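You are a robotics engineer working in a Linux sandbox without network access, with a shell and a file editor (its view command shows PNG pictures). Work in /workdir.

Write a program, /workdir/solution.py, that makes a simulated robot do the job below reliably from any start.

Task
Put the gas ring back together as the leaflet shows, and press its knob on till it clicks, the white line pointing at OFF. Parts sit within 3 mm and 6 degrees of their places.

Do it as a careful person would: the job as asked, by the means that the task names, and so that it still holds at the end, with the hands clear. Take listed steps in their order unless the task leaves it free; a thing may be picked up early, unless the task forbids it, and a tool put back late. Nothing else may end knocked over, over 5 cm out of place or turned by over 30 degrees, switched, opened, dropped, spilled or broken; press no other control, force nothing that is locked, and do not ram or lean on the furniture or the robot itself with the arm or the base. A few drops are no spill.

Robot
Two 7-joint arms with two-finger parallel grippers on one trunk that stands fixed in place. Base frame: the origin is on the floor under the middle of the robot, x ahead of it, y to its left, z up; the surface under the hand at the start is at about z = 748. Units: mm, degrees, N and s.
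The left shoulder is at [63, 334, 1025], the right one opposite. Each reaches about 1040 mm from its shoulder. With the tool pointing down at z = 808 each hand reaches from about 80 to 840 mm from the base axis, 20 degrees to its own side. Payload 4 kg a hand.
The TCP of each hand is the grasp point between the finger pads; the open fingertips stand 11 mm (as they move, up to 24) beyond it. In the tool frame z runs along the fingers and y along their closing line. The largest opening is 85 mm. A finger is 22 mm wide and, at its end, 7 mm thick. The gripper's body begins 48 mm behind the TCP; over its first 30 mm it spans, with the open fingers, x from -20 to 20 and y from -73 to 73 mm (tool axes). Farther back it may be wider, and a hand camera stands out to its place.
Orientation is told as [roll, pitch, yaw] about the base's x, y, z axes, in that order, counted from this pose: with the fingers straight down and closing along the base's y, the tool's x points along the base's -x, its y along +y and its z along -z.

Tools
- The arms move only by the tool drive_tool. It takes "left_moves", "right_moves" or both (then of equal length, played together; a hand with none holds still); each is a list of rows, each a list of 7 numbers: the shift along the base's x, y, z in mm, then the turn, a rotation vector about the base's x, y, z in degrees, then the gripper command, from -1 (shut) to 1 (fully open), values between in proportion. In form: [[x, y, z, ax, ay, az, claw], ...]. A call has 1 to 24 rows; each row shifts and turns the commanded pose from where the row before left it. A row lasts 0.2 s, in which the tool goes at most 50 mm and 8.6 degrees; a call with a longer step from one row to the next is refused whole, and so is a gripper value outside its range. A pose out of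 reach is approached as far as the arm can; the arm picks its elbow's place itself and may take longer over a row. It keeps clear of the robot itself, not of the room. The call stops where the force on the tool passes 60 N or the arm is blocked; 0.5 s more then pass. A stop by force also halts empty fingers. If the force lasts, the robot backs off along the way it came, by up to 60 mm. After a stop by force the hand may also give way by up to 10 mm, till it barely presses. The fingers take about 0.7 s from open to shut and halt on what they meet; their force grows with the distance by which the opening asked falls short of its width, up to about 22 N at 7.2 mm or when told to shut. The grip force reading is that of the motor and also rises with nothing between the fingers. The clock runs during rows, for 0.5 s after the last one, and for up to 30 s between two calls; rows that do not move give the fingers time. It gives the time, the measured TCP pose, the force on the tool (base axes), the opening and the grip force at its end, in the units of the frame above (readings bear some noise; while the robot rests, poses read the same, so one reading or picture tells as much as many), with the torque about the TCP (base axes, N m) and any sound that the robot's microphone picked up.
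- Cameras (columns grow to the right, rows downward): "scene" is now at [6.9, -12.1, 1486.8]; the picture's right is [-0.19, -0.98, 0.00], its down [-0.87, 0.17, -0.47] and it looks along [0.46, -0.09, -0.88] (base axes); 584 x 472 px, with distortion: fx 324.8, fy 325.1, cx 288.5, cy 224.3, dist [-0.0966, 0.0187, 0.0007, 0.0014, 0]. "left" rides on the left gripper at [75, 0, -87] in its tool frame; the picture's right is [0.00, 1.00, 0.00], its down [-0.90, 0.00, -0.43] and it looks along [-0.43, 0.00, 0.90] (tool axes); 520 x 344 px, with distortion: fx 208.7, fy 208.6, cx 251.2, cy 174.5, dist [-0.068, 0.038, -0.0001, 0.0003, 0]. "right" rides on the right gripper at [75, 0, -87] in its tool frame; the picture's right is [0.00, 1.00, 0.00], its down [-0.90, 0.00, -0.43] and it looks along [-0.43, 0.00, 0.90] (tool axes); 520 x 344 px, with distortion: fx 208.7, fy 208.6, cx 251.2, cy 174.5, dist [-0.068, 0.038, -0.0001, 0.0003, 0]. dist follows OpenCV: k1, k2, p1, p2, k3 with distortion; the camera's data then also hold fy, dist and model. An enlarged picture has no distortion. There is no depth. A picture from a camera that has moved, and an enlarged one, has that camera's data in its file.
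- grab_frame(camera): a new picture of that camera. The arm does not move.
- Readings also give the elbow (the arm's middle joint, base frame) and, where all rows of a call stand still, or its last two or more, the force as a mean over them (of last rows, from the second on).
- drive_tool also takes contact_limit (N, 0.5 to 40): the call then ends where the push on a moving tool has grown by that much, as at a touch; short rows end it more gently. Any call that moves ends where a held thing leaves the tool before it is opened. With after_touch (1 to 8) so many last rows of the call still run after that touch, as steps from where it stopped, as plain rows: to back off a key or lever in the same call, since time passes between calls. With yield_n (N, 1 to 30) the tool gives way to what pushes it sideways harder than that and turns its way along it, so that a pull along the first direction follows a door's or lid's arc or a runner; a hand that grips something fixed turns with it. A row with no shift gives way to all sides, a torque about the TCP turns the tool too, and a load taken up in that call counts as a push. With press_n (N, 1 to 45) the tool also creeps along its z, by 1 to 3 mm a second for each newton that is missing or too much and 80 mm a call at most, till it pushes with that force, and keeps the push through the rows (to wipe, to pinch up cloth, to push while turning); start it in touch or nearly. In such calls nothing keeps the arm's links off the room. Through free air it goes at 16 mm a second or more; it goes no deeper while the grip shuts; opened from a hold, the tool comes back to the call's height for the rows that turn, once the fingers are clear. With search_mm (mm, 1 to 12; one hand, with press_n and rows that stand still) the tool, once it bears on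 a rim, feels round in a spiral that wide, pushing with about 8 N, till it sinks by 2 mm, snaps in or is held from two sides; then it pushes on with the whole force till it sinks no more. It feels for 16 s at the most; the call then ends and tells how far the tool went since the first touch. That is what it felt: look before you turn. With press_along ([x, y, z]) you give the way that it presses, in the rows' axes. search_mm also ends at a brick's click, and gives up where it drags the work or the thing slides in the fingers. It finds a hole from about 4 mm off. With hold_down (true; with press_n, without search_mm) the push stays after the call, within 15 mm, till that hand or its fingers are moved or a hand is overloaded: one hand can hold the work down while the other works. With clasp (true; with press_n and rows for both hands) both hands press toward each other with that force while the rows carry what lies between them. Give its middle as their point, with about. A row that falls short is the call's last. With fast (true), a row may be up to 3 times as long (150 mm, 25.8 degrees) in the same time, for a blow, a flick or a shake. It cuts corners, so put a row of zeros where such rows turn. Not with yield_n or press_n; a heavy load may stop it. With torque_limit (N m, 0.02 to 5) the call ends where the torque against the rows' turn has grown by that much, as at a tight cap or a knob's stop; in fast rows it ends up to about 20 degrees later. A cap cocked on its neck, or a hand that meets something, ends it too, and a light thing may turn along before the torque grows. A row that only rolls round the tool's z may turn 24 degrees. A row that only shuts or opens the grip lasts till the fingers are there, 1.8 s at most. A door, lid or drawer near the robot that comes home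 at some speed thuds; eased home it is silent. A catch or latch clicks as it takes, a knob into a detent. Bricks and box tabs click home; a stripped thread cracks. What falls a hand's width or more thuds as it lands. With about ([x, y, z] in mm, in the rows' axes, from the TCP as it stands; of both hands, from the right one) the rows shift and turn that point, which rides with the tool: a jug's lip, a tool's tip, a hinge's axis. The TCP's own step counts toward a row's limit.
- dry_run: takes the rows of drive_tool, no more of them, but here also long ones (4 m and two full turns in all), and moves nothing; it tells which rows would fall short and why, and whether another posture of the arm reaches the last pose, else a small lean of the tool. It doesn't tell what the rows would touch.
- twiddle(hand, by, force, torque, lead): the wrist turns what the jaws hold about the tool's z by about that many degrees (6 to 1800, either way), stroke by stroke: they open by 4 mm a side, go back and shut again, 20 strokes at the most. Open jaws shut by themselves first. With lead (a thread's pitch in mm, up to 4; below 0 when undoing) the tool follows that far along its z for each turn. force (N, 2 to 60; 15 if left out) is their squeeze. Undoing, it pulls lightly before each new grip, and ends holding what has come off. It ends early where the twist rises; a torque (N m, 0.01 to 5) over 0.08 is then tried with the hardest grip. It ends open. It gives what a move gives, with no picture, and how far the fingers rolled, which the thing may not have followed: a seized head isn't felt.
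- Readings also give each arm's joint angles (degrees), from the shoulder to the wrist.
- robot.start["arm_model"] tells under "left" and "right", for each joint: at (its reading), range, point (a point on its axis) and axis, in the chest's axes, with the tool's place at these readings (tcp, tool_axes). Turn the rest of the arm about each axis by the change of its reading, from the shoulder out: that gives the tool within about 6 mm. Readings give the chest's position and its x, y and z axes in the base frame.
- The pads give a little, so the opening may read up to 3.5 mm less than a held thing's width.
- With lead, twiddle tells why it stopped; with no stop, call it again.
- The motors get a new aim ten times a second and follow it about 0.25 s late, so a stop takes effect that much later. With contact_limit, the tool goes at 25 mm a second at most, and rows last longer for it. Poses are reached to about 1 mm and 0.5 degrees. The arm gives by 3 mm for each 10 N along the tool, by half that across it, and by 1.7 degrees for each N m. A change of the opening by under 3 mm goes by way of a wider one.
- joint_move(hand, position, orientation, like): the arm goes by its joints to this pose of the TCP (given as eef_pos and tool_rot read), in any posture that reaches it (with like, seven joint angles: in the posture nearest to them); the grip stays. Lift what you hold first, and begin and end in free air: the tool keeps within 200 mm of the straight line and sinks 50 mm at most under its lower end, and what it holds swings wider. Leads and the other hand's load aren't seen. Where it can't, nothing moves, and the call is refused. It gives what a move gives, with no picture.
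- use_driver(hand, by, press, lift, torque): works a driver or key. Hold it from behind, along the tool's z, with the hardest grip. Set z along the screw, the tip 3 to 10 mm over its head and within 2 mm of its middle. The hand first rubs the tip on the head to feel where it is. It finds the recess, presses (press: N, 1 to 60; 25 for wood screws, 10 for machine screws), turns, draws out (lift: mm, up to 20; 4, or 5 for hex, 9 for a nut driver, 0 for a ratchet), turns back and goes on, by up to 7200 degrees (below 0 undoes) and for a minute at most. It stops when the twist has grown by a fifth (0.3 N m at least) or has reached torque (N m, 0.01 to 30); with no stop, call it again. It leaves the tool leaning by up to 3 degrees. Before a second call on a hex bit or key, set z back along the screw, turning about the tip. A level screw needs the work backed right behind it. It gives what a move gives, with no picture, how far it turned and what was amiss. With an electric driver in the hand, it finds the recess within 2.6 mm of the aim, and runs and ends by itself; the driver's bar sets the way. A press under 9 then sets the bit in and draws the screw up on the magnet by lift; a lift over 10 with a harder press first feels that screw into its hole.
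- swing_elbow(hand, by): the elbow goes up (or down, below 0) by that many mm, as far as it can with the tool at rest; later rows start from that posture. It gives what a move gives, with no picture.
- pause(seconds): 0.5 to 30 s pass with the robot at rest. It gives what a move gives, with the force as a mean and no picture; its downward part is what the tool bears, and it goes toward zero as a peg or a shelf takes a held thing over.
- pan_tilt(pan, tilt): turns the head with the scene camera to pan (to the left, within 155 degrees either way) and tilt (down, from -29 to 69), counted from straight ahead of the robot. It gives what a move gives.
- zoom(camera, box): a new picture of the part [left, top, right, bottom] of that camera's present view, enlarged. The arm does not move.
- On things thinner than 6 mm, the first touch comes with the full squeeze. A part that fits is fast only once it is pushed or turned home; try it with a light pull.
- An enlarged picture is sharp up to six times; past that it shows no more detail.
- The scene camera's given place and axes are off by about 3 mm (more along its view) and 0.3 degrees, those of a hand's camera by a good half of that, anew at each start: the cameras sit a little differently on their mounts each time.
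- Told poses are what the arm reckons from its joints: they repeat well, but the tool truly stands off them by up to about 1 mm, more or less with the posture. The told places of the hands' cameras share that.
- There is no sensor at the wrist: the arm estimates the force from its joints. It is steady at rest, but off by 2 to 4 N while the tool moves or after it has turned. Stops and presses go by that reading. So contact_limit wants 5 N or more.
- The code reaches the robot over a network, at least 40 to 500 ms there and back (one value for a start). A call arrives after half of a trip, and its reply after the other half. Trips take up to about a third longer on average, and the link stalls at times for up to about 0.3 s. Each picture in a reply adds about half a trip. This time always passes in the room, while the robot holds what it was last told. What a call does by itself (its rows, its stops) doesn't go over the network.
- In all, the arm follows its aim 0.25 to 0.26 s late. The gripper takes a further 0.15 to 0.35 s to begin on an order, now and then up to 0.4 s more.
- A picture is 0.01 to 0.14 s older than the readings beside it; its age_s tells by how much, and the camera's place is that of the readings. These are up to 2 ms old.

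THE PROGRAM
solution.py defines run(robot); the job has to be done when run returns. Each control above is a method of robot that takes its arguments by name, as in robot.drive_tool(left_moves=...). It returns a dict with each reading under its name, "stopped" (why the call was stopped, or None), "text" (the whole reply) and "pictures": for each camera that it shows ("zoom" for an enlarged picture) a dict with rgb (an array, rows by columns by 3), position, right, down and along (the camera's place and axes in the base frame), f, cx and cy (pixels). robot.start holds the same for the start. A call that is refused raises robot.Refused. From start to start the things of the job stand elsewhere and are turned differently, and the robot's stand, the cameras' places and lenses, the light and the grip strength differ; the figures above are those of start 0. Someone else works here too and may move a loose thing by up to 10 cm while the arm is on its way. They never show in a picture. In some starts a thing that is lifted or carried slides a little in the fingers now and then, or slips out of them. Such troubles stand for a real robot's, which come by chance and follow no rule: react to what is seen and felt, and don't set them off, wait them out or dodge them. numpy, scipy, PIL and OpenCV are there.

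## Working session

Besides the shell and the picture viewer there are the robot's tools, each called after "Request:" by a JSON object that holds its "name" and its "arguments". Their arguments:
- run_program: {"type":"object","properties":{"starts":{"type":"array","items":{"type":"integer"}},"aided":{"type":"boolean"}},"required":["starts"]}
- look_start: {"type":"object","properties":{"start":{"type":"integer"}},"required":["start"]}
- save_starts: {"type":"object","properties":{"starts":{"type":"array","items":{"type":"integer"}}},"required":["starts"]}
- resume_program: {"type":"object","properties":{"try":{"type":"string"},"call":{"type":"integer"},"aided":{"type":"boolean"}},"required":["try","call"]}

Start 0 reads:
t: 0.0
left_eef_pos: [541.9, -40.8, 1097.4]
left_tool_rot: [0.0, 0.0, 0.0]
left_wrist_force: [0.0, 0.0, 0.0]
left_torque: [0.0, 0.0, 0.0]
left_grip_width: 85.2
left_grip_force: 0.0
left_joint angles: [34.6, 47.8, -13.7, 24.7, 10.7, 108.0, 139.5]
left_elbow: [318.8, 158.1, 1308.1]
right_eef_pos: [493.5, -535.0, 1061.8]
right_tool_rot: [0.0, -0.1, 0.0]
right_wrist_force: [0.0, 0.0, 0.0]
right_torque: [0.0, 0.0, 0.0]
right_grip_width: 85.2
right_grip_force: 0.0
right_joint angles: [2.2, 27.1, 46.0, 75.0, -19.2, 85.6, -137.9]
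right_elbow: [256.2, -330.1, 1396.8]
chest position: [0.1, 0.0, 1024.9]
chest axes: [[1.0, 0.0, 0.0], [0.0, 1.0, 0.0], [0.0, 0.0, 1.0]]
head pan, tilt: [-10.9, 62.2]
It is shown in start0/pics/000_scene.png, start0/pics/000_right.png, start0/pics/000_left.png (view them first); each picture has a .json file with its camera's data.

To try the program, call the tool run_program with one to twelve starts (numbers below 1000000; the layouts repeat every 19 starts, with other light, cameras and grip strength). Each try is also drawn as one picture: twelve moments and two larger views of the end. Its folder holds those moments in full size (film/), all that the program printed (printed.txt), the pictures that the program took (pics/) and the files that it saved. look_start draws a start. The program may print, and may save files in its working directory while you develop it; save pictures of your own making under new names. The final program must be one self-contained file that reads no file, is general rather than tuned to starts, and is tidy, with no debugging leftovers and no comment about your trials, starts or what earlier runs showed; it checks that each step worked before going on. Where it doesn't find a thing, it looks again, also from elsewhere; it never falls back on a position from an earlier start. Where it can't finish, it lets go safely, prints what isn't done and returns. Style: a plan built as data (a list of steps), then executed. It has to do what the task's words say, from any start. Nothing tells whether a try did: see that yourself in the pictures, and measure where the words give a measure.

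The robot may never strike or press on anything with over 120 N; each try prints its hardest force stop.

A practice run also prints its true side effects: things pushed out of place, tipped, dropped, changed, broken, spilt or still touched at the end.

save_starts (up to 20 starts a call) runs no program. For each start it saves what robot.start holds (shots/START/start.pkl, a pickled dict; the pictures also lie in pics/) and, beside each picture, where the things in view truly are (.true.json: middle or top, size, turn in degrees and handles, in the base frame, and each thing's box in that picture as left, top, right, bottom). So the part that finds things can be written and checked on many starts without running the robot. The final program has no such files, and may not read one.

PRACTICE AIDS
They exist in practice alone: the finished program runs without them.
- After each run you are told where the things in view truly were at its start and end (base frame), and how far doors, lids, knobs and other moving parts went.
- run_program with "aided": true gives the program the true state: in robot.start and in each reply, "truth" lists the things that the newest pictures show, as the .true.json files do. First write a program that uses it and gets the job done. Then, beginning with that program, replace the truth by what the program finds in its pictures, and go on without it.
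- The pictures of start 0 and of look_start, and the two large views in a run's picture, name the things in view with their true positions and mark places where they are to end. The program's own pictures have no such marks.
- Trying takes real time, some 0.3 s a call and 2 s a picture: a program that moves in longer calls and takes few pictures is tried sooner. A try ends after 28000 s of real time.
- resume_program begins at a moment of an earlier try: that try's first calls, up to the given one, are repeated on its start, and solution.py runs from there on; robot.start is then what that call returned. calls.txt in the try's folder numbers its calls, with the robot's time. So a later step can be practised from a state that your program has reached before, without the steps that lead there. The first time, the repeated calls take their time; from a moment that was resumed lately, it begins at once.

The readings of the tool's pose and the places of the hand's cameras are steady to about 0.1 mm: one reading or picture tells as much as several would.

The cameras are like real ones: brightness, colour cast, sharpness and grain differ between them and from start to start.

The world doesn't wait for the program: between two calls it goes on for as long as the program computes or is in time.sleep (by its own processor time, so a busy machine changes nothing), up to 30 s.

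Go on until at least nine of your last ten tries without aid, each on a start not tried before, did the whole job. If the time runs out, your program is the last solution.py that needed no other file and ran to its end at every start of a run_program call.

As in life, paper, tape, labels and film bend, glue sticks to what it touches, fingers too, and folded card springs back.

```bash
cd /workdir; ls -laR . | head -50; cat start0/pics/*.json; nproc; free -g; python3 -c "import cv2, scipy, numpy; print(cv2.__version__, scipy.__version__, numpy.__version__)"
```

```text
.:
total 16
drwxr-xr-x  4 agent agent 4096 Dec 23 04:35 .
drwxr-xr-x 22 root  root  4096 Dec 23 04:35 ..
drwxr-xr-x  2 agent agent 4096 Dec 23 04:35 pics
drwxr-xr-x  3 agent agent 4096 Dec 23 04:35 start0

./pics:
total 8
drwxr-xr-x 2 agent agent 4096 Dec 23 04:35 .
drwxr-xr-x 4 agent agent 4096 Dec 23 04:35 ..

./start0:
total 12
drwxr-xr-x 3 agent agent 4096 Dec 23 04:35 .
drwxr-xr-x 4 agent agent 4096 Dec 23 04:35 ..
drwxr-xr-x 2 agent agent 4096 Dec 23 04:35 pics

./start0/pics:
total 916
drwxr-xr-x 2 agent agent   4096 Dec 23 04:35 .
drwxr-xr-x 3 agent agent   4096 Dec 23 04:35 ..
-rw-r--r-- 1 agent agent    272 Jan  1  1970 000_left.json
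-rw-r--r-- 1 agent agent 252850 Jan  1  1970 000_left.png
-rw-r--r-- 1 agent agent    271 Jan  1  1970 000_right.json
-rw-r--r-- 1 agent agent 280874 Jan  1  1970 000_right.png
-rw-r--r-- 1 agent agent    270 Jan  1  1970 000_scene.json
-rw-r--r-- 1 agent agent 378909 Jan  1  1970 000_scene.png
{"position": [466.5, -41.5, 1183.9], "right": [-0.0001, 1.0, -0.0006], "down": [0.9027, 0.0002, 0.4304], "along": [0.4304, -0.0005, -0.9027], "f": 208.7, "cx": 251.2, "cy": 174.5, "fy": 208.6, "dist": [-0.068, 0.038, -0.0001, 0.0003, 0], "model": "radial", "age_s": 0.038}{"position": [417.7, -535.4, 1150.1], "right": [-0.0005, 1.0, -0.0015], "down": [0.9024, 0.0011, 0.431], "along": [0.431, -0.0011, -0.9024], "f": 208.7, "cx": 251.2, "cy": 174.5, "fy": 208.6, "dist": [-0.068, 0.038, -0.0001, 0.0003, 0], "model": "radial", "age_s": 0.032}{"position": [6.9, -12.1, 1486.8], "right": [-0.1887, -0.982, 0.0], "down": [-0.8688, 0.167, -0.4661], "along": [0.4578, -0.088, -0.8847], "f": 324.8, "cx": 288.5, "cy": 224.3, "fy": 325.1, "dist": [-0.0966, 0.0187, 0.0007, 0.0014, 0], "model": "radial", "age_s": 0.047}2
               total        used        free      shared  buff/cache   available
Mem:               3           0           3           0           0           3
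Swap:              0           0           0
4.12.0 1.16.1 2.3.5
```

View /workdir/start0/pics/000_scene.png

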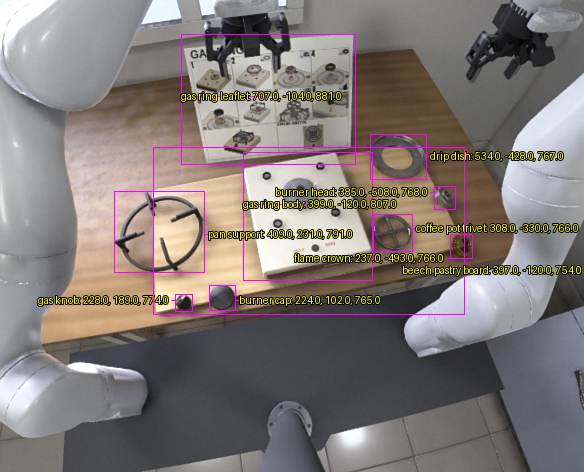

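View /workdir/start0/pics/000_left.png

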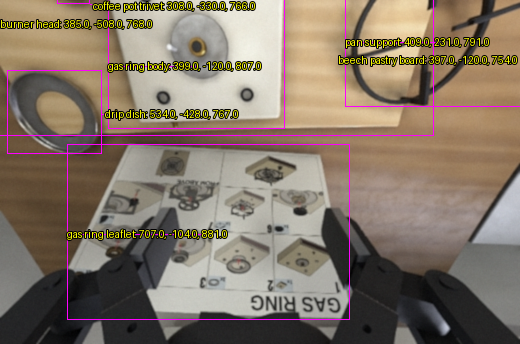

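View /workdir/start0/pics/000_right.png

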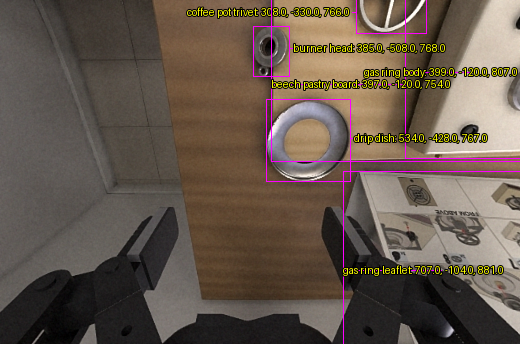

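Request:
{"name": "save_starts", "arguments": {"starts": [0,1,2,3,4,5,6,7,8,9,10,11,12,13,14,15,16,17,18]}}

```text
shots/0: start.pkl, pics/000_scene.true.json, pics/000_right.true.json, pics/000_left.true.json
shots/1: start.pkl, pics/000_scene.true.json, pics/000_right.true.json, pics/000_left.true.json
shots/2: start.pkl, pics/000_scene.true.json, pics/000_right.true.json, pics/000_left.true.json
shots/3: start.pkl, pics/000_scene.true.json, pics/000_right.true.json, pics/000_left.true.json
shots/4: start.pkl, pics/000_scene.true.json, pics/000_right.true.json, pics/000_left.true.json
shots/5: start.pkl, pics/000_scene.true.json, pics/000_right.true.json, pics/000_left.true.json
shots/6: start.pkl, pics/000_scene.true.json, pics/000_right.true.json, pics/000_left.true.json
shots/7: start.pkl, pics/000_scene.true.json, pics/000_right.true.json, pics/000_left.true.json
shots/8: start.pkl, pics/000_scene.true.json, pics/000_right.true.json, pics/000_left.true.json
shots/9: start.pkl, pics/000_scene.true.json, pics/000_right.true.json, pics/000_left.true.json
shots/10: start.pkl, pics/000_scene.true.json, pics/000_right.true.json, pics/000_left.true.json
shots/11: start.pkl, pics/000_scene.true.json, pics/000_right.true.json, pics/000_left.true.json
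shots/12: start.pkl, pics/000_scene.true.json, pics/000_right.true.json, pics/000_left.true.json
shots/13: start.pkl, pics/000_scene.true.json, pics/000_right.true.json, pics/000_left.true.json
shots/14: start.pkl, pics/000_scene.true.json, pics/000_right.true.json, pics/000_left.true.json
shots/15: start.pkl, pics/000_scene.true.json, pics/000_right.true.json, pics/000_left.true.json
shots/16: start.pkl, pics/000_scene.true.json, pics/000_right.true.json, pics/000_left.true.json
shots/17: start.pkl, pics/000_scene.true.json, pics/000_right.true.json, pics/000_left.true.json
shots/18: start.pkl, pics/000_scene.true.json, pics/000_right.true.json, pics/000_left.true.json
```

```bash
cd /workdir; ls shots/0 shots/0/pics; cat shots/0/pics/000_scene.true.json; python3 -c "
import pickle
s=pickle.load(open('shots/0/start.pkl','rb'))
for k,v in s.items():
    if k=='pictures':
        for c,p in v.items(): print(c,{a:(b if a!='rgb' else b.shape) for a,b in p.items()})
    else: print(k,repr(v))
"
```

```text
shots/0:
pics
start.pkl

shots/0/pics:
000_left.json
000_left.png
000_left.true.json
000_right.json
000_right.png
000_right.true.json
000_scene.json
000_scene.png
000_scene.true.json
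{"time_s": 0.0, "things": [{"name": "gas ring body", "centre": [399.0, -120.0, 807.0], "size": [250.0, 306.0, 95.0], "yaw": -88.0, "tilt": 0, "foot_top_z": [760.0, 855.0], "box": [243, 152, 372, 280]}, {"name": "drip dish", "centre": [534.0, -428.0, 767.0], "size": [156.0, 156.0, 14.0], "yaw": -176.0, "tilt": 0, "foot_top_z": [760.0, 773.0], "box": [370, 134, 426, 179]}, {"name": "burner head", "centre": [385.0, -508.0, 768.0], "size": [73.0, 56.0, 22.0], "yaw": -19.0, "tilt": 26, "foot_top_z": [741.0, 796.0], "box": [434, 186, 455, 209]}, {"name": "flame crown", "centre": [237.0, -493.0, 766.0], "size": [58.0, 58.0, 17.0], "yaw": -134.0, "tilt": 20, "foot_top_z": [746.0, 786.0], "box": [450, 234, 472, 258]}, {"name": "burner cap", "centre": [224.0, 102.0, 765.0], "size": [57.0, 57.0, 11.0], "yaw": -104.0, "tilt": 0, "foot_top_z": [760.0, 771.0], "box": [209, 285, 235, 310]}, {"name": "pan support", "centre": [409.0, 231.0, 791.0], "size": [204.0, 204.0, 62.0], "yaw": -30.0, "tilt": 0, "foot_top_z": [760.0, 822.0], "box": [114, 191, 204, 272]}, {"name": "coffee pot trivet", "centre": [308.0, -330.0, 766.0], "size": [96.0, 96.0, 12.0], "yaw": -88.0, "tilt": 0, "foot_top_z": [760.0, 772.0], "box": [373, 214, 412, 251]}, {"name": "gas knob", "centre": [228.0, 189.0, 774.0], "size": [34.0, 34.0, 28.0], "yaw": -139.0, "tilt": 0, "foot_top_z": [760.0, 788.0], "box": [175, 294, 192, 311]}, {"name": "gas ring leaflet", "centre": [707.0, -104.0, 881.0], "size": [420.0, 193.0, 265.0], "yaw": -93.0, "tilt": 0, "foot_top_z": [748.0, 1013.0], "box": [181, 34, 355, 164]}, {"name": "beech pastry board", "centre": [397.0, -120.0, 754.0], "size": [760.0, 340.0, 12.0], "yaw": -88.0, "tilt": 0, "foot_top_z": [748.0, 760.0], "box": [153, 147, 464, 314]}]}stopped None
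text 't: 0.0\nleft_eef_pos: [541.9, -40.8, 1097.4]\nleft_tool_rot: [0.0, 0.0, 0.0]\nleft_wrist_force: [0.0, 0.0, 0.0]\nleft_torque: [0.0, 0.0, 0.0]\nleft_grip_width: 85.2\nleft_grip_force: 0.0\nleft_joint angles: [34.6, 47.8, -13.7, 24.7, 10.7, 108.0, 139.5]\nleft_elbow: [318.8, 158.1, 1308.1]\nright_eef_pos: [493.5, -535.0, 1061.8]\nright_tool_rot: [0.0, -0.1, 0.0]\nright_wrist_force: [0.0, 0.0, 0.0]\nright_torque: [0.0, 0.0, 0.0]\nright_grip_width: 85.2\nright_grip_force: 0.0\nright_joint angles: [2.2, 27.1, 46.0, 75.0, -19.2, 85.6, -137.9]\nright_elbow: [256.2, -330.1, 1396.8]\nchest position: [0.1, 0.0, 1024.9]\nchest axes: [[1.0, 0.0, 0.0], [0.0, 1.0, 0.0], [0.0, 0.0, 1.0]]\nhead pan, tilt: [-10.9, 62.2]'
t 0.0
left_eef_pos [541.9, -40.8, 1097.4]
left_tool_rot [0.0, 0.0, 0.0]
left_wrist_force [0.0, 0.0, 0.0]
left_torque [0.0, 0.0, 0.0]
left_grip_width 85.2
left_grip_force 0.0
left_joint angles [34.6, 47.8, -13.7, 24.7, 10.7, 108.0, 139.5]
left_elbow [318.8, 158.1, 1308.1]
right_eef_pos [493.5, -535.0, 1061.8]
right_tool_rot [0.0, -0.1, 0.0]
right_wrist_force [0.0, 0.0, 0.0]
right_torque [0.0, 0.0, 0.0]
right_grip_width 85.2
right_grip_force 0.0
right_joint angles [2.2, 27.1, 46.0, 75.0, -19.2, 85.6, -137.9]
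right_elbow [256.2, -330.1, 1396.8]
chest position [0.1, 0.0, 1024.9]
chest axes [[1.0, 0.0, 0.0], [0.0, 1.0, 0.0], [0.0, 0.0, 1.0]]
head pan, tilt [-10.9, 62.2]
scene {'position': array([   6.9,  -12.1, 1486.8]), 'right': array([-0.1887, -0.982 ,  0.    ]), 'down': array([-0.8688,  0.167 , -0.4661]), 'along': array([ 0.4578, -0.088 , -0.8847]), 'f': 324.8, 'cx': 288.5, 'cy': 224.3, 'fy': 325.1, 'dist': array([-0.0966,  0.0187,  0.0007,  0.0014,  0.    ]), 'model': 'radial', 'age_s': 0.047, 'rgb': (472, 584, 3)}
right {'position': array([ 417.7, -535.4, 1150.1]), 'right': array([-5.0e-04,  1.0e+00, -1.5e-03]), 'down': array([0.9024, 0.0011, 0.431 ]), 'along': array([ 0.431 , -0.0011, -0.9024]), 'f': 208.7, 'cx': 251.2, 'cy': 174.5, 'fy': 208.6, 'dist': array([-0.068 ,  0.038 , -0.0001,  0.0003,  0.    ]), 'model': 'radial', 'age_s': 0.032, 'rgb': (344, 520, 3)}
left {'position': array([ 466.5,  -41.5, 1183.9]), 'right': array([-1.e-04,  1.e+00, -6.e-04]), 'down': array([9.027e-01, 2.000e-04, 4.304e-01]), 'along': array([ 4.304e-01, -5.000e-04, -9.027e-01]), 'f': 208.7, 'cx': 251.2, 'cy': 174.5, 'fy': 208.6, 'dist': array([-0.068 ,  0.038 , -0.0001,  0.0003,  0.    ]), 'model': 'radial', 'age_s': 0.038, 'rgb': (344, 520, 3)}
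arm_model {'left': {'at': [34.55, 47.84, -13.72, 24.66, 10.65, 108.01, 139.46], 'range': [[-175.0, 175.0], [-126.0, 126.0], [-175.0, 175.0], [2.0, 145.0], [-175.0, 175.0], [-117.0, 117.0], [-175.0, 175.0]], 'point': [[60.0, 330.0, -128.4], [63.1, 334.4, 0.0], [195.1, 251.2, 141.2], [319.2, 158.3, 283.6], [465.5, 24.9, 349.2], [541.9, -40.7, 382.0], [541.8, -40.8, 214.5]], 'axis': [[0.0, 0.0, -1.0], [0.5672, 0.8236, 0.0], [0.6105, -0.4204, 0.6713], [0.6821, 0.7098, -0.1758], [0.7228, -0.6179, 0.3095], [0.6498, 0.7601, 0.0], [0.0003, -0.0002, -1.0]], 'slides': [False, False, False, False, False, False, False], 'tcp': [541.9, -40.9, 72.5], 'tool_axes': [[-1.0, -0.0002, -0.0003], [-0.0002, 1.0, -0.0002], [0.0003, -0.0002, -1.0]]}, 'right': {'at': [2.2, 27.14, 46.04, 75.0, -19.23, 85.59, -137.94], 'range': [[-175.0, 175.0], [-126.0, 126.0], [-175.0, 175.0], [2.0, 145.0], [-175.0, 175.0], [-117.0, 117.0], [-175.0, 175.0]], 'point': [[60.0, -330.0, -128.4], [60.2, -335.4, 0.0], [156.4, -338.1, 187.2], [256.2, -329.8, 372.3], [414.5, -464.3, 354.5], [493.1, -534.9, 346.5], [493.4, -534.9, 179.0]], 'axis': [[0.0, 0.0, 1.0], [-0.0383, 0.9993, 0.0], [-0.4559, -0.0175, -0.8899], [0.6134, 0.7182, -0.3284], [-0.7409, 0.6673, 0.0756], [0.6693, 0.743, 0.0], [-0.0009, 0.0008, 1.0]], 'slides': [False, False, False, False, False, False, False], 'tcp': [493.5, -535.0, 37.0], 'tool_axes': [[-1.0, -0.0008, -0.0009], [-0.0008, 1.0, -0.0008], [0.0009, -0.0008, -1.0]]}}
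```

```bash
cd /workdir; python3 -c "
import pickle,numpy as np
from PIL import Image
ims=[pickle.load(open(f'shots/{i}/start.pkl','rb'))['pictures']['scene']['rgb'] for i in range(19)]
print([i.shape for i in ims])
for k in range(0,19,6):
    W=Image.new('RGB',(584*3,472*2))
    for j,im in enumerate(ims[k:k+6]): W.paste(Image.fromarray(im),((j%3)*584,(j//3)*472))
    W.save(f'pics/all{k//6}.png')
"
```

```text
[(472, 584, 3), (472, 584, 3), (472, 584, 3), (472, 584, 3), (472, 584, 3), (472, 584, 3), (472, 584, 3), (472, 584, 3), (472, 584, 3), (472, 584, 3), (472, 584, 3), (472, 584, 3), (472, 584, 3), (472, 584, 3), (472, 584, 3), (472, 584, 3), (472, 584, 3), (472, 584, 3), (472, 584, 3)]
```

View /workdir/pics/all0.png

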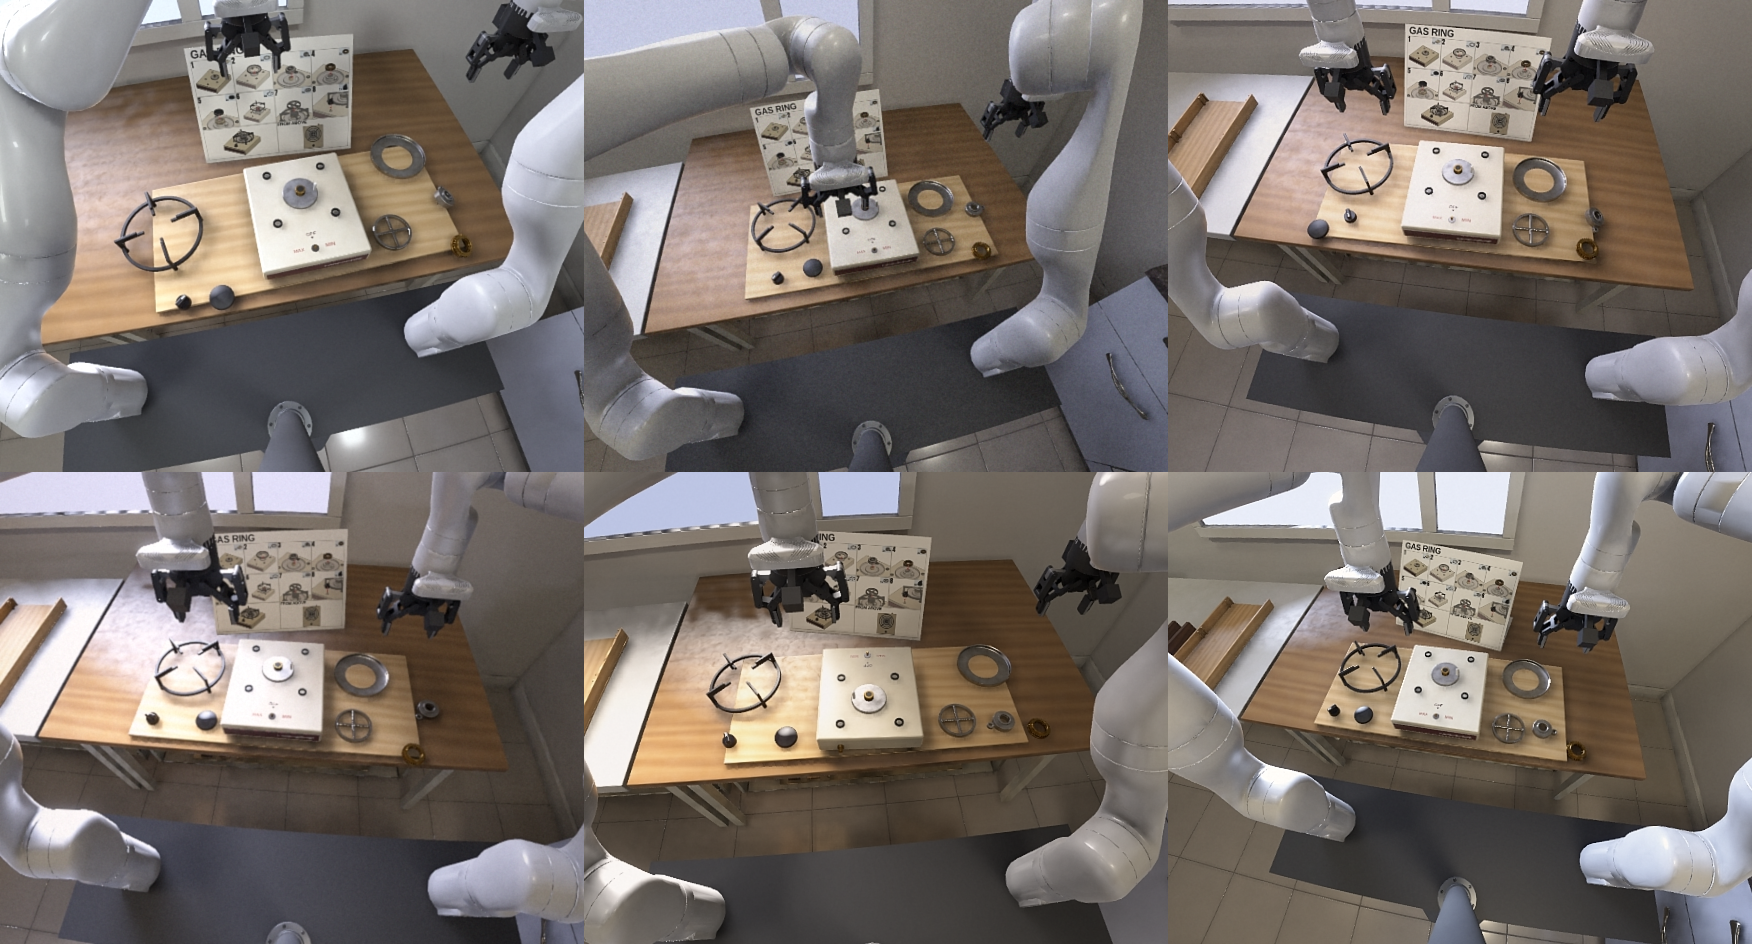

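View /workdir/pics/all1.png

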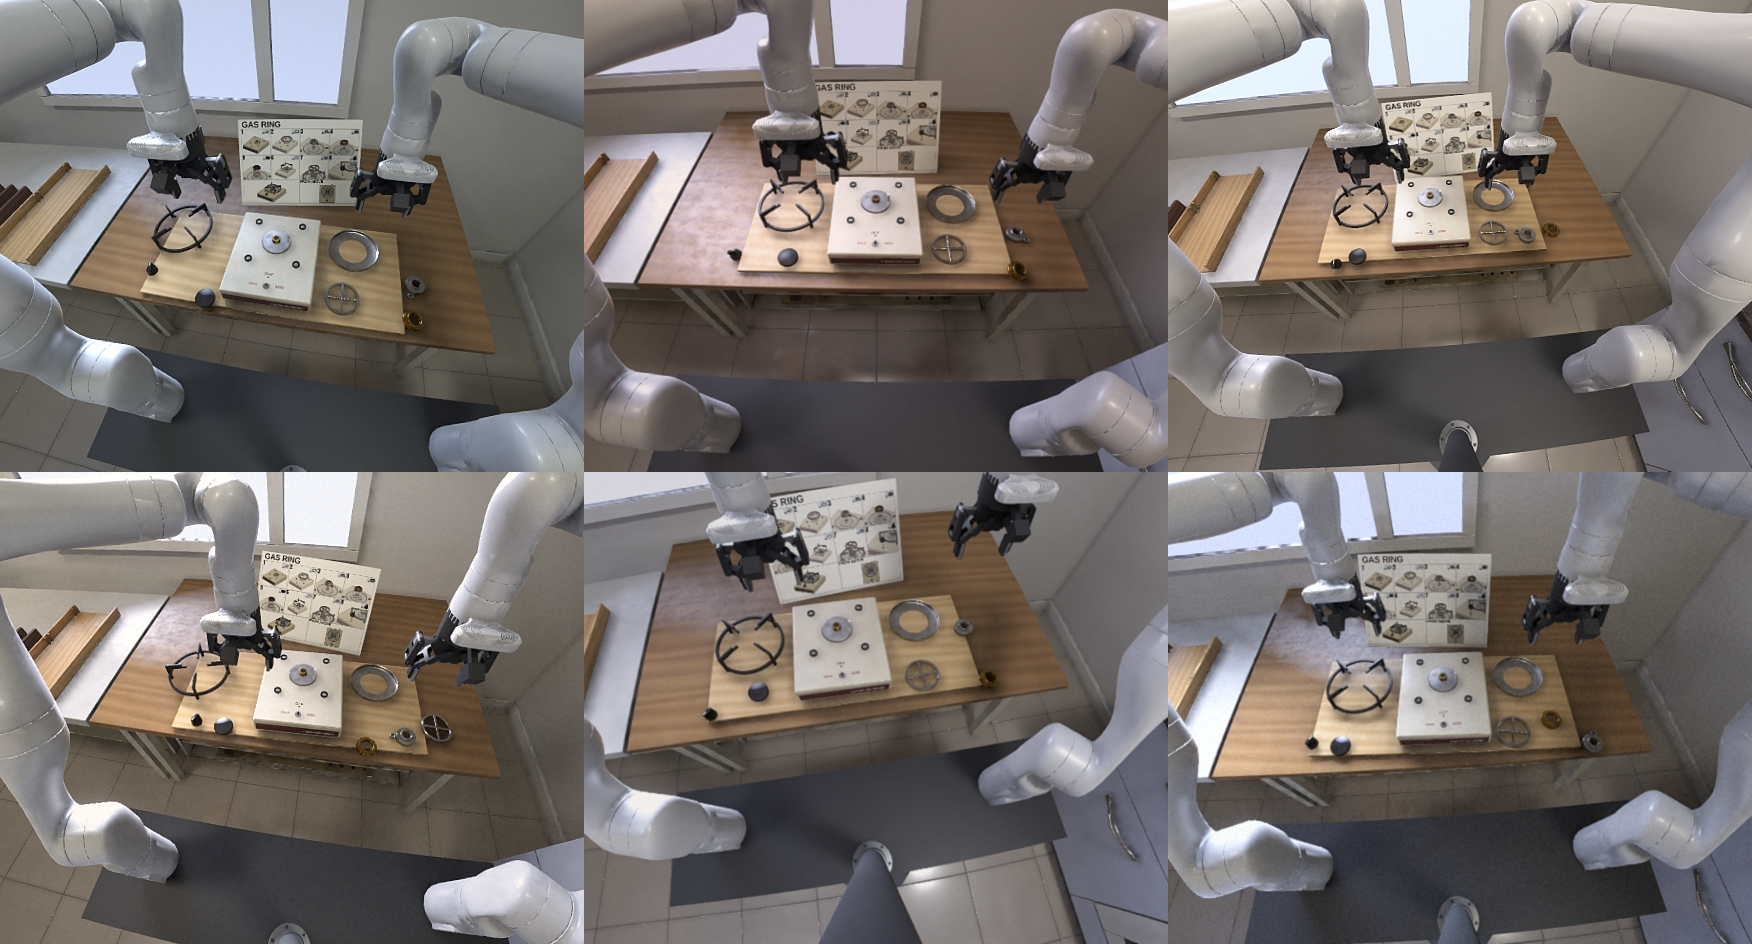

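```bash
cd /workdir; python3 -c "
import json,pickle
for i in range(19):
    d=json.load(open(f'shots/{i}/pics/000_scene.true.json'))
    s=pickle.load(open(f'shots/{i}/start.pkl','rb'))
    print(i,s['left_eef_pos'],s['right_eef_pos'],s['head pan, tilt'],s['chest position'])
    for t in d['things']: print('    ',t['name'][:12].ljust(12),*[int(x) for x in t['centre']],'|',*[int(x) for x in t['size']],'|',int(t['yaw']),t['tilt'],end=';' if t['name'] not in('flame crown',) else '\n') if i<19 else None
    print()
" | tr -s ' '
```

```text
0 [541.9, -40.8, 1097.4] [493.5, -535.0, 1061.8] [-10.9, 62.2] [0.1, 0.0, 1024.9]
 gas ring bod 399 -120 807 | 250 306 95 | -88 0; drip dish 534 -428 767 | 156 156 14 | -176 0; burner head 385 -508 768 | 73 56 22 | -19 26; flame crown 237 -493 766 | 58 58 17 | -134 20
 burner cap 224 102 765 | 57 57 11 | -104 0; pan support 409 231 791 | 204 204 62 | -30 0; coffee pot t 308 -330 766 | 96 96 12 | -88 0; gas knob 228 189 774 | 34 34 28 | -139 0; gas ring lea 707 -104 881 | 420 193 265 | -93 0; beech pastry 397 -120 754 | 760 340 12 | -88 0;
1 [374.7, -27.4, 1041.0] [509.5, -462.7, 1063.9] [-11.9, 55.4] [-0.0, 0.1, 1024.8]
 gas ring bod 501 -101 807 | 250 306 95 | -91 0; drip dish 571 -337 767 | 156 156 14 | -91 0; burner head 495 -473 771 | 73 56 22 | -85 0; flame crown 342 -425 768 | 58 58 17 | 45 0
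 burner cap 392 81 765 | 57 57 11 | 65 0; pan support 555 158 791 | 204 204 62 | -91 0; coffee pot t 401 -308 766 | 96 96 12 | -91 0; gas knob 377 184 774 | 34 34 28 | 45 0; beech pastry 499 -101 754 | 760 340 12 | -91 0;
2 [481.4, 251.2, 1061.9] [437.6, -141.3, 1134.5] [6.9, 61.7] [0.2, -0.1, 1024.7]
 gas ring bod 496 59 807 | 250 306 95 | -89 0; drip dish 573 -175 767 | 156 156 14 | -89 0; burner head 453 -329 769 | 73 56 22 | -177 24; flame crown 365 -299 768 | 58 58 17 | 8 0
 burner cap 334 416 766 | 57 57 11 | -180 0; pan support 546 357 791 | 204 204 62 | 170 0; coffee pot t 402 -150 766 | 96 96 12 | -89 0; gas knob 382 338 774 | 34 34 28 | 116 0; beech pastry 494 59 754 | 760 340 12 | -89 0;
3 [425.1, 175.1, 1123.8] [503.3, -204.7, 1041.5] [4.2, 55.6] [-0.0, 0.1, 1024.9]
 gas ring bod 531 72 807 | 250 306 95 | -91 0; drip dish 602 -164 767 | 156 156 14 | -91 0; burner head 496 -341 759 | 73 56 22 | 130 0; flame crown 360 -284 768 | 58 58 17 | -162 0
 burner cap 419 250 765 | 57 57 11 | 25 0; pan support 584 331 791 | 204 204 62 | -91 0; coffee pot t 432 -135 766 | 96 96 12 | -91 0; gas knob 413 397 774 | 34 34 28 | -14 0; beech pastry 529 72 754 | 760 340 12 | -91 0;
4 [455.0, 67.0, 1125.2] [501.8, -433.4, 1073.9] [-5.0, 54.5] [0.1, 0.0, 1024.8]
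 gas ring bod 518 -41 807 | 250 306 95 | 87 0; drip dish 621 -387 767 | 156 156 14 | 76 0; burner head 426 -374 771 | 73 56 22 | 101 0; flame crown 406 -479 756 | 58 58 17 | -105 0
 burner cap 434 174 766 | 57 57 11 | 83 0; pan support 614 297 785 | 204 204 62 | -99 5; coffee pot t 444 -263 766 | 96 96 12 | -91 0; gas knob 434 317 774 | 34 34 28 | -70 0; beech pastry 542 -57 754 | 760 340 12 | -91 0;
5 [405.1, 217.6, 1100.0] [434.3, -151.7, 1078.7] [8.8, 57.4] [0.2, -0.2, 1024.9]
 gas ring bod 481 122 807 | 250 306 95 | -90 0; drip dish 572 -133 767 | 156 156 14 | -16 0; burner head 394 -192 771 | 73 56 22 | -94 0; flame crown 346 -286 756 | 58 58 17 | 121 0
 burner cap 361 353 766 | 57 57 11 | -81 0; pan support 532 382 791 | 204 204 62 | -90 0; coffee pot t 384 -86 766 | 96 96 12 | -90 0; gas knob 359 450 774 | 34 34 28 | 54 0; beech pastry 479 122 754 | 760 340 12 | -90 0;
6 [381.2, 256.3, 1123.2] [445.6, -111.8, 1072.3] [9.1, 50.1] [-0.1, 0.0, 1024.8]
 gas ring bod 479 137 807 | 250 306 95 | -90 0; drip dish 552 -98 767 | 156 156 14 | -90 0; burner head 450 -281 759 | 73 56 22 | 157 0; flame crown 347 -267 763 | 58 58 17 | 111 13
 burner cap 322 311 766 | 57 57 11 | 163 0; pan support 552 471 785 | 204 204 62 | -173 5; coffee pot t 382 -71 766 | 96 96 12 | -90 0; gas knob 382 508 774 | 34 34 28 | -72 0; beech pastry 477 137 754 | 760 340 12 | -90 0;
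7 [442.3, 126.6, 1098.6] [456.2, -295.7, 1036.8] [0.7, 51.9] [0.0, -0.0, 1024.7]
 gas ring bod 604 1 807 | 250 306 95 | -90 0; drip dish 676 -234 767 | 156 156 14 | -90 0; burner head 562 -426 759 | 73 56 22 | -123 0; flame crown 437 -390 764 | 58 58 17 | -171 16
 burner cap 474 243 766 | 57 57 11 | 43 0; pan support 654 261 791 | 204 204 62 | -90 0; coffee pot t 506 -207 766 | 96 96 12 | -90 0; gas knob 484 400 767 | 34 34 28 | -179 22; beech pastry 602 1 754 | 760 340 12 | -90 0;
8 [440.0, 135.2, 1105.6] [432.5, -155.6, 1075.4] [-4.4, 53.4] [-0.0, 0.1, 1024.8]
 gas ring bod 606 41 807 | 250 306 95 | -90 0; drip dish 678 -194 767 | 156 156 14 | -90 0; burner head 490 -273 771 | 73 56 22 | 57 0; flame crown 510 -377 756 | 58 58 17 | -42 0
 burner cap 449 287 766 | 57 57 11 | -8 0; pan support 657 301 791 | 204 204 62 | -90 0; coffee pot t 508 -166 766 | 96 96 12 | -90 0; gas knob 424 356 769 | 34 34 28 | -98 34; beech pastry 604 41 754 | 760 340 12 | -90 0;
9 [430.7, 162.1, 1054.3] [407.8, -212.7, 1096.8] [8.6, 52.6] [0.0, 0.1, 1024.7]
 gas ring bod 590 56 807 | 250 306 95 | -89 0; drip dish 669 -177 767 | 156 156 14 | -89 0; burner head 472 -255 771 | 73 56 22 | 90 0; flame crown 426 -150 768 | 58 58 17 | 133 0
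 burner cap 432 270 766 | 57 57 11 | 176 0; pan support 619 408 791 | 204 204 62 | -31 0; coffee pot t 520 -363 761 | 96 96 12 | 90 8; gas knob 438 357 774 | 34 34 28 | 69 0; beech pastry 588 56 754 | 760 340 12 | -89 0;
10 [447.7, 104.2, 1092.5] [455.5, -296.5, 1104.0] [-9.0, 64.6] [0.1, 0.0, 1024.7]
 gas ring bod 503 6 807 | 250 306 95 | -91 0; drip dish 573 -230 767 | 156 156 14 | -91 0; burner head 524 -380 771 | 73 56 22 | -62 0; flame crown 341 -396 763 | 58 58 17 | -4 13
 burner cap 402 243 766 | 57 57 11 | 25 0; pan support 557 265 791 | 204 204 62 | -91 0; coffee pot t 381 -210 766 | 96 96 12 | -174 0; gas knob 354 375 774 | 34 34 28 | 41 0; beech pastry 501 6 754 | 760 340 12 | -91 0;
11 [509.3, 190.0, 1041.6] [402.6, -222.7, 1098.0] [-3.9, 56.0] [-0.1, 0.0, 1024.7]
 gas ring bod 498 3 807 | 250 306 95 | -92 0; drip dish 564 -234 767 | 156 156 14 | -92 0; burner head 329 -411 759 | 73 56 22 | -27 0; flame crown 402 -304 768 | 58 58 17 | -155 0
 burner cap 361 297 765 | 57 57 11 | -7 0; pan support 556 261 791 | 204 204 62 | -92 0; coffee pot t 372 -186 766 | 96 96 12 | -10 0; gas knob 373 381 774 | 34 34 28 | -122 0; beech pastry 496 3 754 | 760 340 12 | -92 0; gas ring lea 823 45 881 | 420 193 265 | -95 0;
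12 [427.4, 170.2, 1124.6] [397.7, -230.2, 1122.1] [1.9, 63.4] [-0.0, 0.0, 1024.7]
 gas ring bod 383 72 807 | 250 306 95 | -90 0; drip dish 496 -257 767 | 156 156 14 | 12 0; burner head 323 -345 759 | 73 56 22 | 131 0; flame crown 225 -312 766 | 58 58 17 | -75 20
 burner cap 247 245 766 | 57 57 11 | 87 0; pan support 444 360 791 | 204 204 62 | -92 0; coffee pot t 239 -142 766 | 96 96 12 | -51 0; gas knob 255 410 774 | 34 34 28 | 123 0; gas ring lea 681 144 881 | 420 193 265 | -91 0; beech pastry 381 72 754 | 760 340 12 | -90 0;
13 [469.9, 272.9, 1039.1] [444.9, -117.2, 1066.3] [7.2, 60.2] [-0.0, -0.2, 1024.7]
 gas ring bod 509 132 807 | 250 306 95 | -94 0; drip dish 615 -95 767 | 156 156 14 | -90 0; burner head 519 -288 759 | 73 56 22 | -78 0; flame crown 426 -198 768 | 58 58 17 | 86 0
 burner cap 397 358 765 | 57 57 11 | 102 0; pan support 590 446 791 | 204 204 62 | 107 0; coffee pot t 445 -68 766 | 96 96 12 | -90 0; gas knob 374 456 774 | 34 34 28 | -159 0; beech pastry 540 140 754 | 760 340 12 | -90 0;
14 [450.2, 91.4, 1118.2] [547.3, -380.9, 1028.6] [3.2, 59.7] [0.0, 0.1, 1024.8]
 gas ring bod 438 6 807 | 250 306 95 | -89 0; drip dish 513 -228 767 | 156 156 14 | -89 0; burner head 406 -396 766 | 73 56 22 | 89 12; flame crown 286 -385 765 | 58 58 17 | 78 19
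 burner cap 440 178 766 | 57 57 11 | 85 0; pan support 493 353 785 | 204 204 62 | 103 5; coffee pot t 343 -203 766 | 96 96 12 | -89 0; gas knob 320 269 774 | 34 34 28 | -102 0; beech pastry 436 6 754 | 760 340 12 | -89 0; gas ring lea 772 -5 881 | 420 193 265 | -81 0;
15 [543.3, 17.2, 1122.6] [481.8, -400.9, 1066.8] [-10.0, 60.0] [-0.0, -0.0, 1024.9]
 gas ring bod 447 -98 807 | 250 306 95 | -91 0; drip dish 516 -334 767 | 156 156 14 | -91 0; burner head 437 -494 767 | 73 56 22 | 91 14; flame crown 282 -474 766 | 58 58 17 | 161 22
 burner cap 325 301 761 | 57 57 11 | -57 16; pan support 501 161 791 | 204 204 62 | -91 0; coffee pot t 336 -366 766 | 96 96 12 | 101 0; gas knob 265 193 768 | 34 34 28 | -159 29; gas ring lea 757 -99 881 | 420 193 265 | -90 0; beech pastry 445 -98 754 | 760 340 12 | -91 0;
16 [441.9, 127.3, 1134.7] [468.2, -275.6, 1051.1] [2.9, 54.1] [-0.0, -0.0, 1024.8]
 gas ring bod 548 11 807 | 250 306 95 | -92 0; drip dish 619 -243 767 | 156 156 14 | -148 0; burner head 534 -406 759 | 73 56 22 | -66 0; flame crown 440 -374 766 | 58 58 17 | -119 20
 burner cap 415 203 766 | 57 57 11 | -172 0; pan support 576 379 785 | 204 204 62 | 106 5; coffee pot t 414 -215 766 | 96 96 12 | -129 0; gas knob 408 389 774 | 34 34 28 | -34 0; beech pastry 546 11 754 | 760 340 12 | -92 0;
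17 [415.3, 197.9, 1125.8] [402.8, -221.5, 1122.9] [4.5, 53.9] [0.0, -0.1, 1024.9]
 gas ring bod 554 66 807 | 250 306 95 | -89 0; drip dish 631 -168 767 | 156 156 14 | -89 0; burner head 585 -319 770 | 73 56 22 | 108 19; flame crown 505 -346 756 | 58 58 17 | -4 0
 burner cap 421 269 766 | 57 57 11 | 104 0; pan support 600 326 791 | 204 204 62 | -89 0; coffee pot t 462 -209 766 | 96 96 12 | 114 0; gas knob 382 350 774 | 34 34 28 | -81 0; beech pastry 552 66 754 | 760 340 12 | -89 0;
18 [499.0, 214.9, 1033.1] [428.9, -166.5, 1093.4] [0.4, 44.6] [0.0, -0.1, 1024.8]
 gas ring bod 540 92 807 | 250 306 95 | -89 0; drip dish 617 -142 767 | 156 156 14 | -89 0; burner head 523 -302 768 | 73 56 22 | -110 16; flame crown 374 -280 766 | 58 58 17 | -88 20
 burner cap 392 277 766 | 57 57 11 | 127 0; pan support 575 354 791 | 204 204 62 | -171 0; coffee pot t 461 -105 766 | 96 96 12 | 86 0; gas knob 387 363 774 | 34 34 28 | -21 0; beech pastry 538 92 754 | 760 340 12 | -89 0; gas ring lea 872 84 881 | 420 193 265 | -101 0;
```

```bash
cd /workdir; cat > solution.py <<'E'
import numpy as np, pickle
def run(robot):
    r=robot.zoom(camera="scene", box=[230,20,375,150])
    print(r['text']); print({k:v for k,v in r['pictures']['zoom'].items() if k!='rgb'}, r['pictures']['zoom']['rgb'].shape)
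    for b in ([232,35,302,95],[295,35,375,95],[232,80,302,145],[295,80,375,145],[225,135,345,245],[335,140,445,270],[130,125,240,250]):
        r=robot.zoom(camera="scene", box=b)
        print(r['t'],r['pictures']['zoom']['rgb'].shape)
E
```

```text
(no output)
```

Request:
{"name": "run_program", "arguments": {"starts": [2]}}

```text
start 2: the program crashed; ended at 0 s after 2 calls; force stops 0; side effects: none; picture: runs/002_start2/film.png
truly, at the start (base frame, mm): gas ring body middle [496.0, 59.0, 807.0], turned -89.0 degrees; drip dish middle [573.0, -175.0, 767.0], turned -89.0 degrees; burner head middle [453.0, -329.0, 769.0], turned -177.0 degrees; flame crown middle [365.0, -299.0, 768.0], turned 8.0 degrees; burner cap middle [334.0, 416.0, 766.0], turned -180.0 degrees; pan support middle [546.0, 357.0, 791.0], turned 170.0 degrees; coffee pot trivet middle [402.0, -150.0, 766.0], turned -89.0 degrees; gas knob middle [382.0, 338.0, 774.0], turned 116.0 degrees; beech pastry board middle [494.0, 59.0, 754.0], turned -89.0 degrees
truly, at the end (base frame, mm): gas ring body middle [496.0, 59.0, 807.0], turned -89.0 degrees; drip dish middle [573.0, -175.0, 767.0], turned -89.0 degrees; burner head middle [453.0, -329.0, 769.0], turned -177.0 degrees; flame crown middle [365.0, -299.0, 768.0], turned 8.0 degrees; burner cap middle [334.0, 416.0, 766.0], turned -180.0 degrees; pan support middle [546.0, 357.0, 791.0], turned 170.0 degrees; coffee pot trivet middle [402.0, -150.0, 766.0], turned -89.0 degrees; gas knob middle [382.0, 338.0, 774.0], turned 116.0 degrees; beech pastry board middle [494.0, 59.0, 754.0], turned -89.0 degrees
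3.39 times; it has an f, cx and cy of its own
{'position': array([   8.1,    7.8, 1487.4]), 'right': array([ 0.1203, -0.9927,  0.    ]), 'down': array([-0.8743, -0.1059, -0.4737]), 'along': array([ 0.4702,  0.057 , -0.8807]), 'f': 1043.2, 'cx': 242.6, 'cy': 727.7, 'age_s': 0.032} (475, 584, 3)
Traceback (most recent call last):
  File "solution.py", line 7, in run
    print(r['t'],r['pictures']['zoom']['rgb'].shape)
          ~^^^^^
KeyError: 't'
```

```bash
cd /workdir; cat > solution.py <<'E'
import numpy as np, pickle
def run(robot):
    r=robot.zoom(camera="scene", box=[230,20,375,150])
    print(r['text'], r.keys())
    for b in ([232,35,302,95],[295,35,375,95],[232,80,302,145],[295,80,375,145],[225,135,345,245],[335,140,445,270],[130,125,240,250]):
        r=robot.zoom(camera="scene", box=b)
        print(r['text'],r['pictures']['zoom']['rgb'].shape)
    # hand camera to the leaflet
    r=robot.drive_tool(left_moves=[[5,-9,-3,0,-2,0,1]]*20)
    print(r['text'], r.keys(), r['pictures'].keys())
    r=robot.grab_frame(camera='left')
    print(r['text'], r.keys())
    r=robot.zoom(camera='left',box=[130,90,390,260])
    print(r['text'],r['pictures']['zoom']['rgb'].shape)
E
```

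```text
(no output)
```

Request:
{"name": "run_program", "arguments": {"starts": [2]}}

```text
start 2: the program ran to its end; ended at 7 s after 11 calls; force stops 0; side effects: none; picture: runs/003_start2/film.png
truly, at the start (base frame, mm): gas ring body middle [496.0, 59.0, 807.0], turned -89.0 degrees; drip dish middle [573.0, -175.0, 767.0], turned -89.0 degrees; burner head middle [453.0, -329.0, 769.0], turned -177.0 degrees; flame crown middle [365.0, -299.0, 768.0], turned 8.0 degrees; burner cap middle [334.0, 416.0, 766.0], turned -180.0 degrees; pan support middle [546.0, 357.0, 791.0], turned 170.0 degrees; coffee pot trivet middle [402.0, -150.0, 766.0], turned -89.0 degrees; gas knob middle [382.0, 338.0, 774.0], turned 116.0 degrees; beech pastry board middle [494.0, 59.0, 754.0], turned -89.0 degrees
truly, at the end (base frame, mm): gas ring body middle [496.0, 59.0, 807.0], turned -89.0 degrees; drip dish middle [573.0, -175.0, 767.0], turned -89.0 degrees; burner head middle [453.0, -329.0, 769.0], turned -177.0 degrees; flame crown middle [365.0, -299.0, 768.0], turned 8.0 degrees; burner cap middle [334.0, 416.0, 766.0], turned -180.0 degrees; pan support middle [546.0, 357.0, 791.0], turned 170.0 degrees; coffee pot trivet middle [402.0, -150.0, 766.0], turned -89.0 degrees; gas knob middle [382.0, 338.0, 774.0], turned 116.0 degrees; beech pastry board middle [494.0, 59.0, 754.0], turned -89.0 degrees; gas ring leaflet middle [836.0, 52.0, 881.0], turned -92.0 degrees
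3.39 times; it has an f, cx and cy of its own dict_keys(['stopped', 'text', '3.39 times; it has an f, cx and cy of its own', 'pictures'])
7.22 times; it has an f, cx and cy of its own (475, 584, 3)
6.98 times; it has an f, cx and cy of its own (475, 584, 3)
6.96 times; it has an f, cx and cy of its own (475, 584, 3)
6.91 times; it has an f, cx and cy of its own (475, 584, 3)
4.27 times; it has an f, cx and cy of its own (475, 584, 3)
3.55 times; it has an f, cx and cy of its own (475, 584, 3)
3.67 times; it has an f, cx and cy of its own (475, 584, 3)
t: 6.5
left_eef_pos: [581.5, 71.5, 1002.1]
left_tool_rot: [0.0, -39.9, 0.1]
left_wrist_force: [0.7, 1.8, -0.2]
left_torque: [0.07, 0.07, -0.36]
left_grip_width: 85.1
left_grip_force: 0.0
left_joint angles: [17.2, 24.6, -29.8, 101.9, 63.9, 42.1, 93.7]
left_elbow: [227.1, 285.0, 1408.9]
right_eef_pos: [437.6, -141.3, 1134.5]
right_tool_rot: [0.0, 0.0, -0.2]
right_wrist_force: [1.1, -1.4, -1.5]
right_torque: [0.14, 0.27, -0.03]
right_grip_width: 85.1
right_grip_force: 0.0
right_joint angles: [6.5, 17.2, -29.1, 72.1, 8.3, 92.8, 145.8]
right_elbow: [181.0, -321.7, 1428.1]
left joints allow a turn about the tool's z of: [80.0, -360.0]
chest position: [0.2, -0.1, 1024.7]
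chest axes: [[1.0, 0.0, 0.0], [0.0, 1.0, 0.0], [0.0, 0.0, 1.0]]
head pan, tilt: [6.9, 61.7] dict_keys(['stopped', 'text', 't', 'left_eef_pos', 'left_tool_rot', 'left_wrist_force', 'left_torque', 'left_grip_width', 'left_grip_force', 'left_joint angles', 'left_elbow', 'right_eef_pos', 'right_tool_rot', 'right_wrist_force', 'right_torque', 'right_grip_width', 'right_grip_force', 'right_joint angles', 'right_elbow', "left joints allow a turn about the tool's z of", 'chest position', 'chest axes', 'head pan, tilt', 'pictures']) dict_keys([])
taken dict_keys(['stopped', 'text', 'taken', 'pictures'])
1.95 times; it has an f, cx and cy of its own (347, 520, 3)
```

```bash
cd /workdir; ls runs/003_start2 runs/003_start2/pics runs/003_start2/film; cat runs/003_start2/calls.txt; cat > mont.py <<'E'
import sys
from PIL import Image
def mont(files,out,cols=2,scale=1):
    ims=[Image.open(f).convert('RGB') if isinstance(f,str) else Image.fromarray(f) for f in files]
    ims=[i.resize((int(i.width*scale),int(i.height*scale)),Image.LANCZOS) for i in ims]
    w=max(i.width for i in ims);h=max(i.height for i in ims)
    W=Image.new('RGB',(w*cols,h*((len(ims)+cols-1)//cols)))
    for j,im in enumerate(ims): W.paste(im,((j%cols)*w,(j//cols)*h))
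    W.save(out)
if __name__=='__main__':
    mont(sys.argv[4:],sys.argv[1],int(sys.argv[2]),float(sys.argv[3]))
E
ls runs/003_start2/pics/*.png
```

```text
runs/003_start2:
calls.txt
film
film.png
pics
printed.txt
solution.py

runs/003_start2/film:
00_0s.png
01_0s.png
02_0s.png
03_6s.png
04_6s.png
05_6s.png
06_6s.png
07_6s.png
08_6s.png
09_7s.png
10_7s.png
11_7s.png

runs/003_start2/pics:
000_left.json
000_left.png
000_right.json
000_right.png
000_scene.json
000_scene.png
001_zoom.json
001_zoom.png
002_zoom.json
002_zoom.png
003_zoom.json
003_zoom.png
004_zoom.json
004_zoom.png
005_zoom.json
005_zoom.png
006_zoom.json
006_zoom.png
007_zoom.json
007_zoom.png
008_zoom.json
008_zoom.png
011_left.json
011_left.png
012_zoom.json
012_zoom.png
1 0.1 s zoom
2 0.3 s zoom
3 0.6 s zoom
4 0.8 s zoom
5 1.1 s zoom
6 1.3 s zoom
7 1.5 s zoom
8 1.8 s zoom
9 6.5 s drive_tool
10 6.7 s grab_frame
11 6.9 s zoom
runs/003_start2/pics/000_left.png
runs/003_start2/pics/000_right.png
runs/003_start2/pics/000_scene.png
runs/003_start2/pics/001_zoom.png
runs/003_start2/pics/002_zoom.png
runs/003_start2/pics/003_zoom.png
runs/003_start2/pics/004_zoom.png
runs/003_start2/pics/005_zoom.png
runs/003_start2/pics/006_zoom.png
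runs/003_start2/pics/007_zoom.png
runs/003_start2/pics/008_zoom.png
runs/003_start2/pics/011_left.png
runs/003_start2/pics/012_zoom.png
```

```bash
cd /workdir; P=runs/003_start2/pics; python3 mont.py pics/a.png 2 1.3 $P/00[2-5]_zoom.png;  python3 mont.py pics/b.png 3 1 $P/00[1678]_zoom.png $P/011_left.png $P/012_zoom.png
```

```text
(no output)
```

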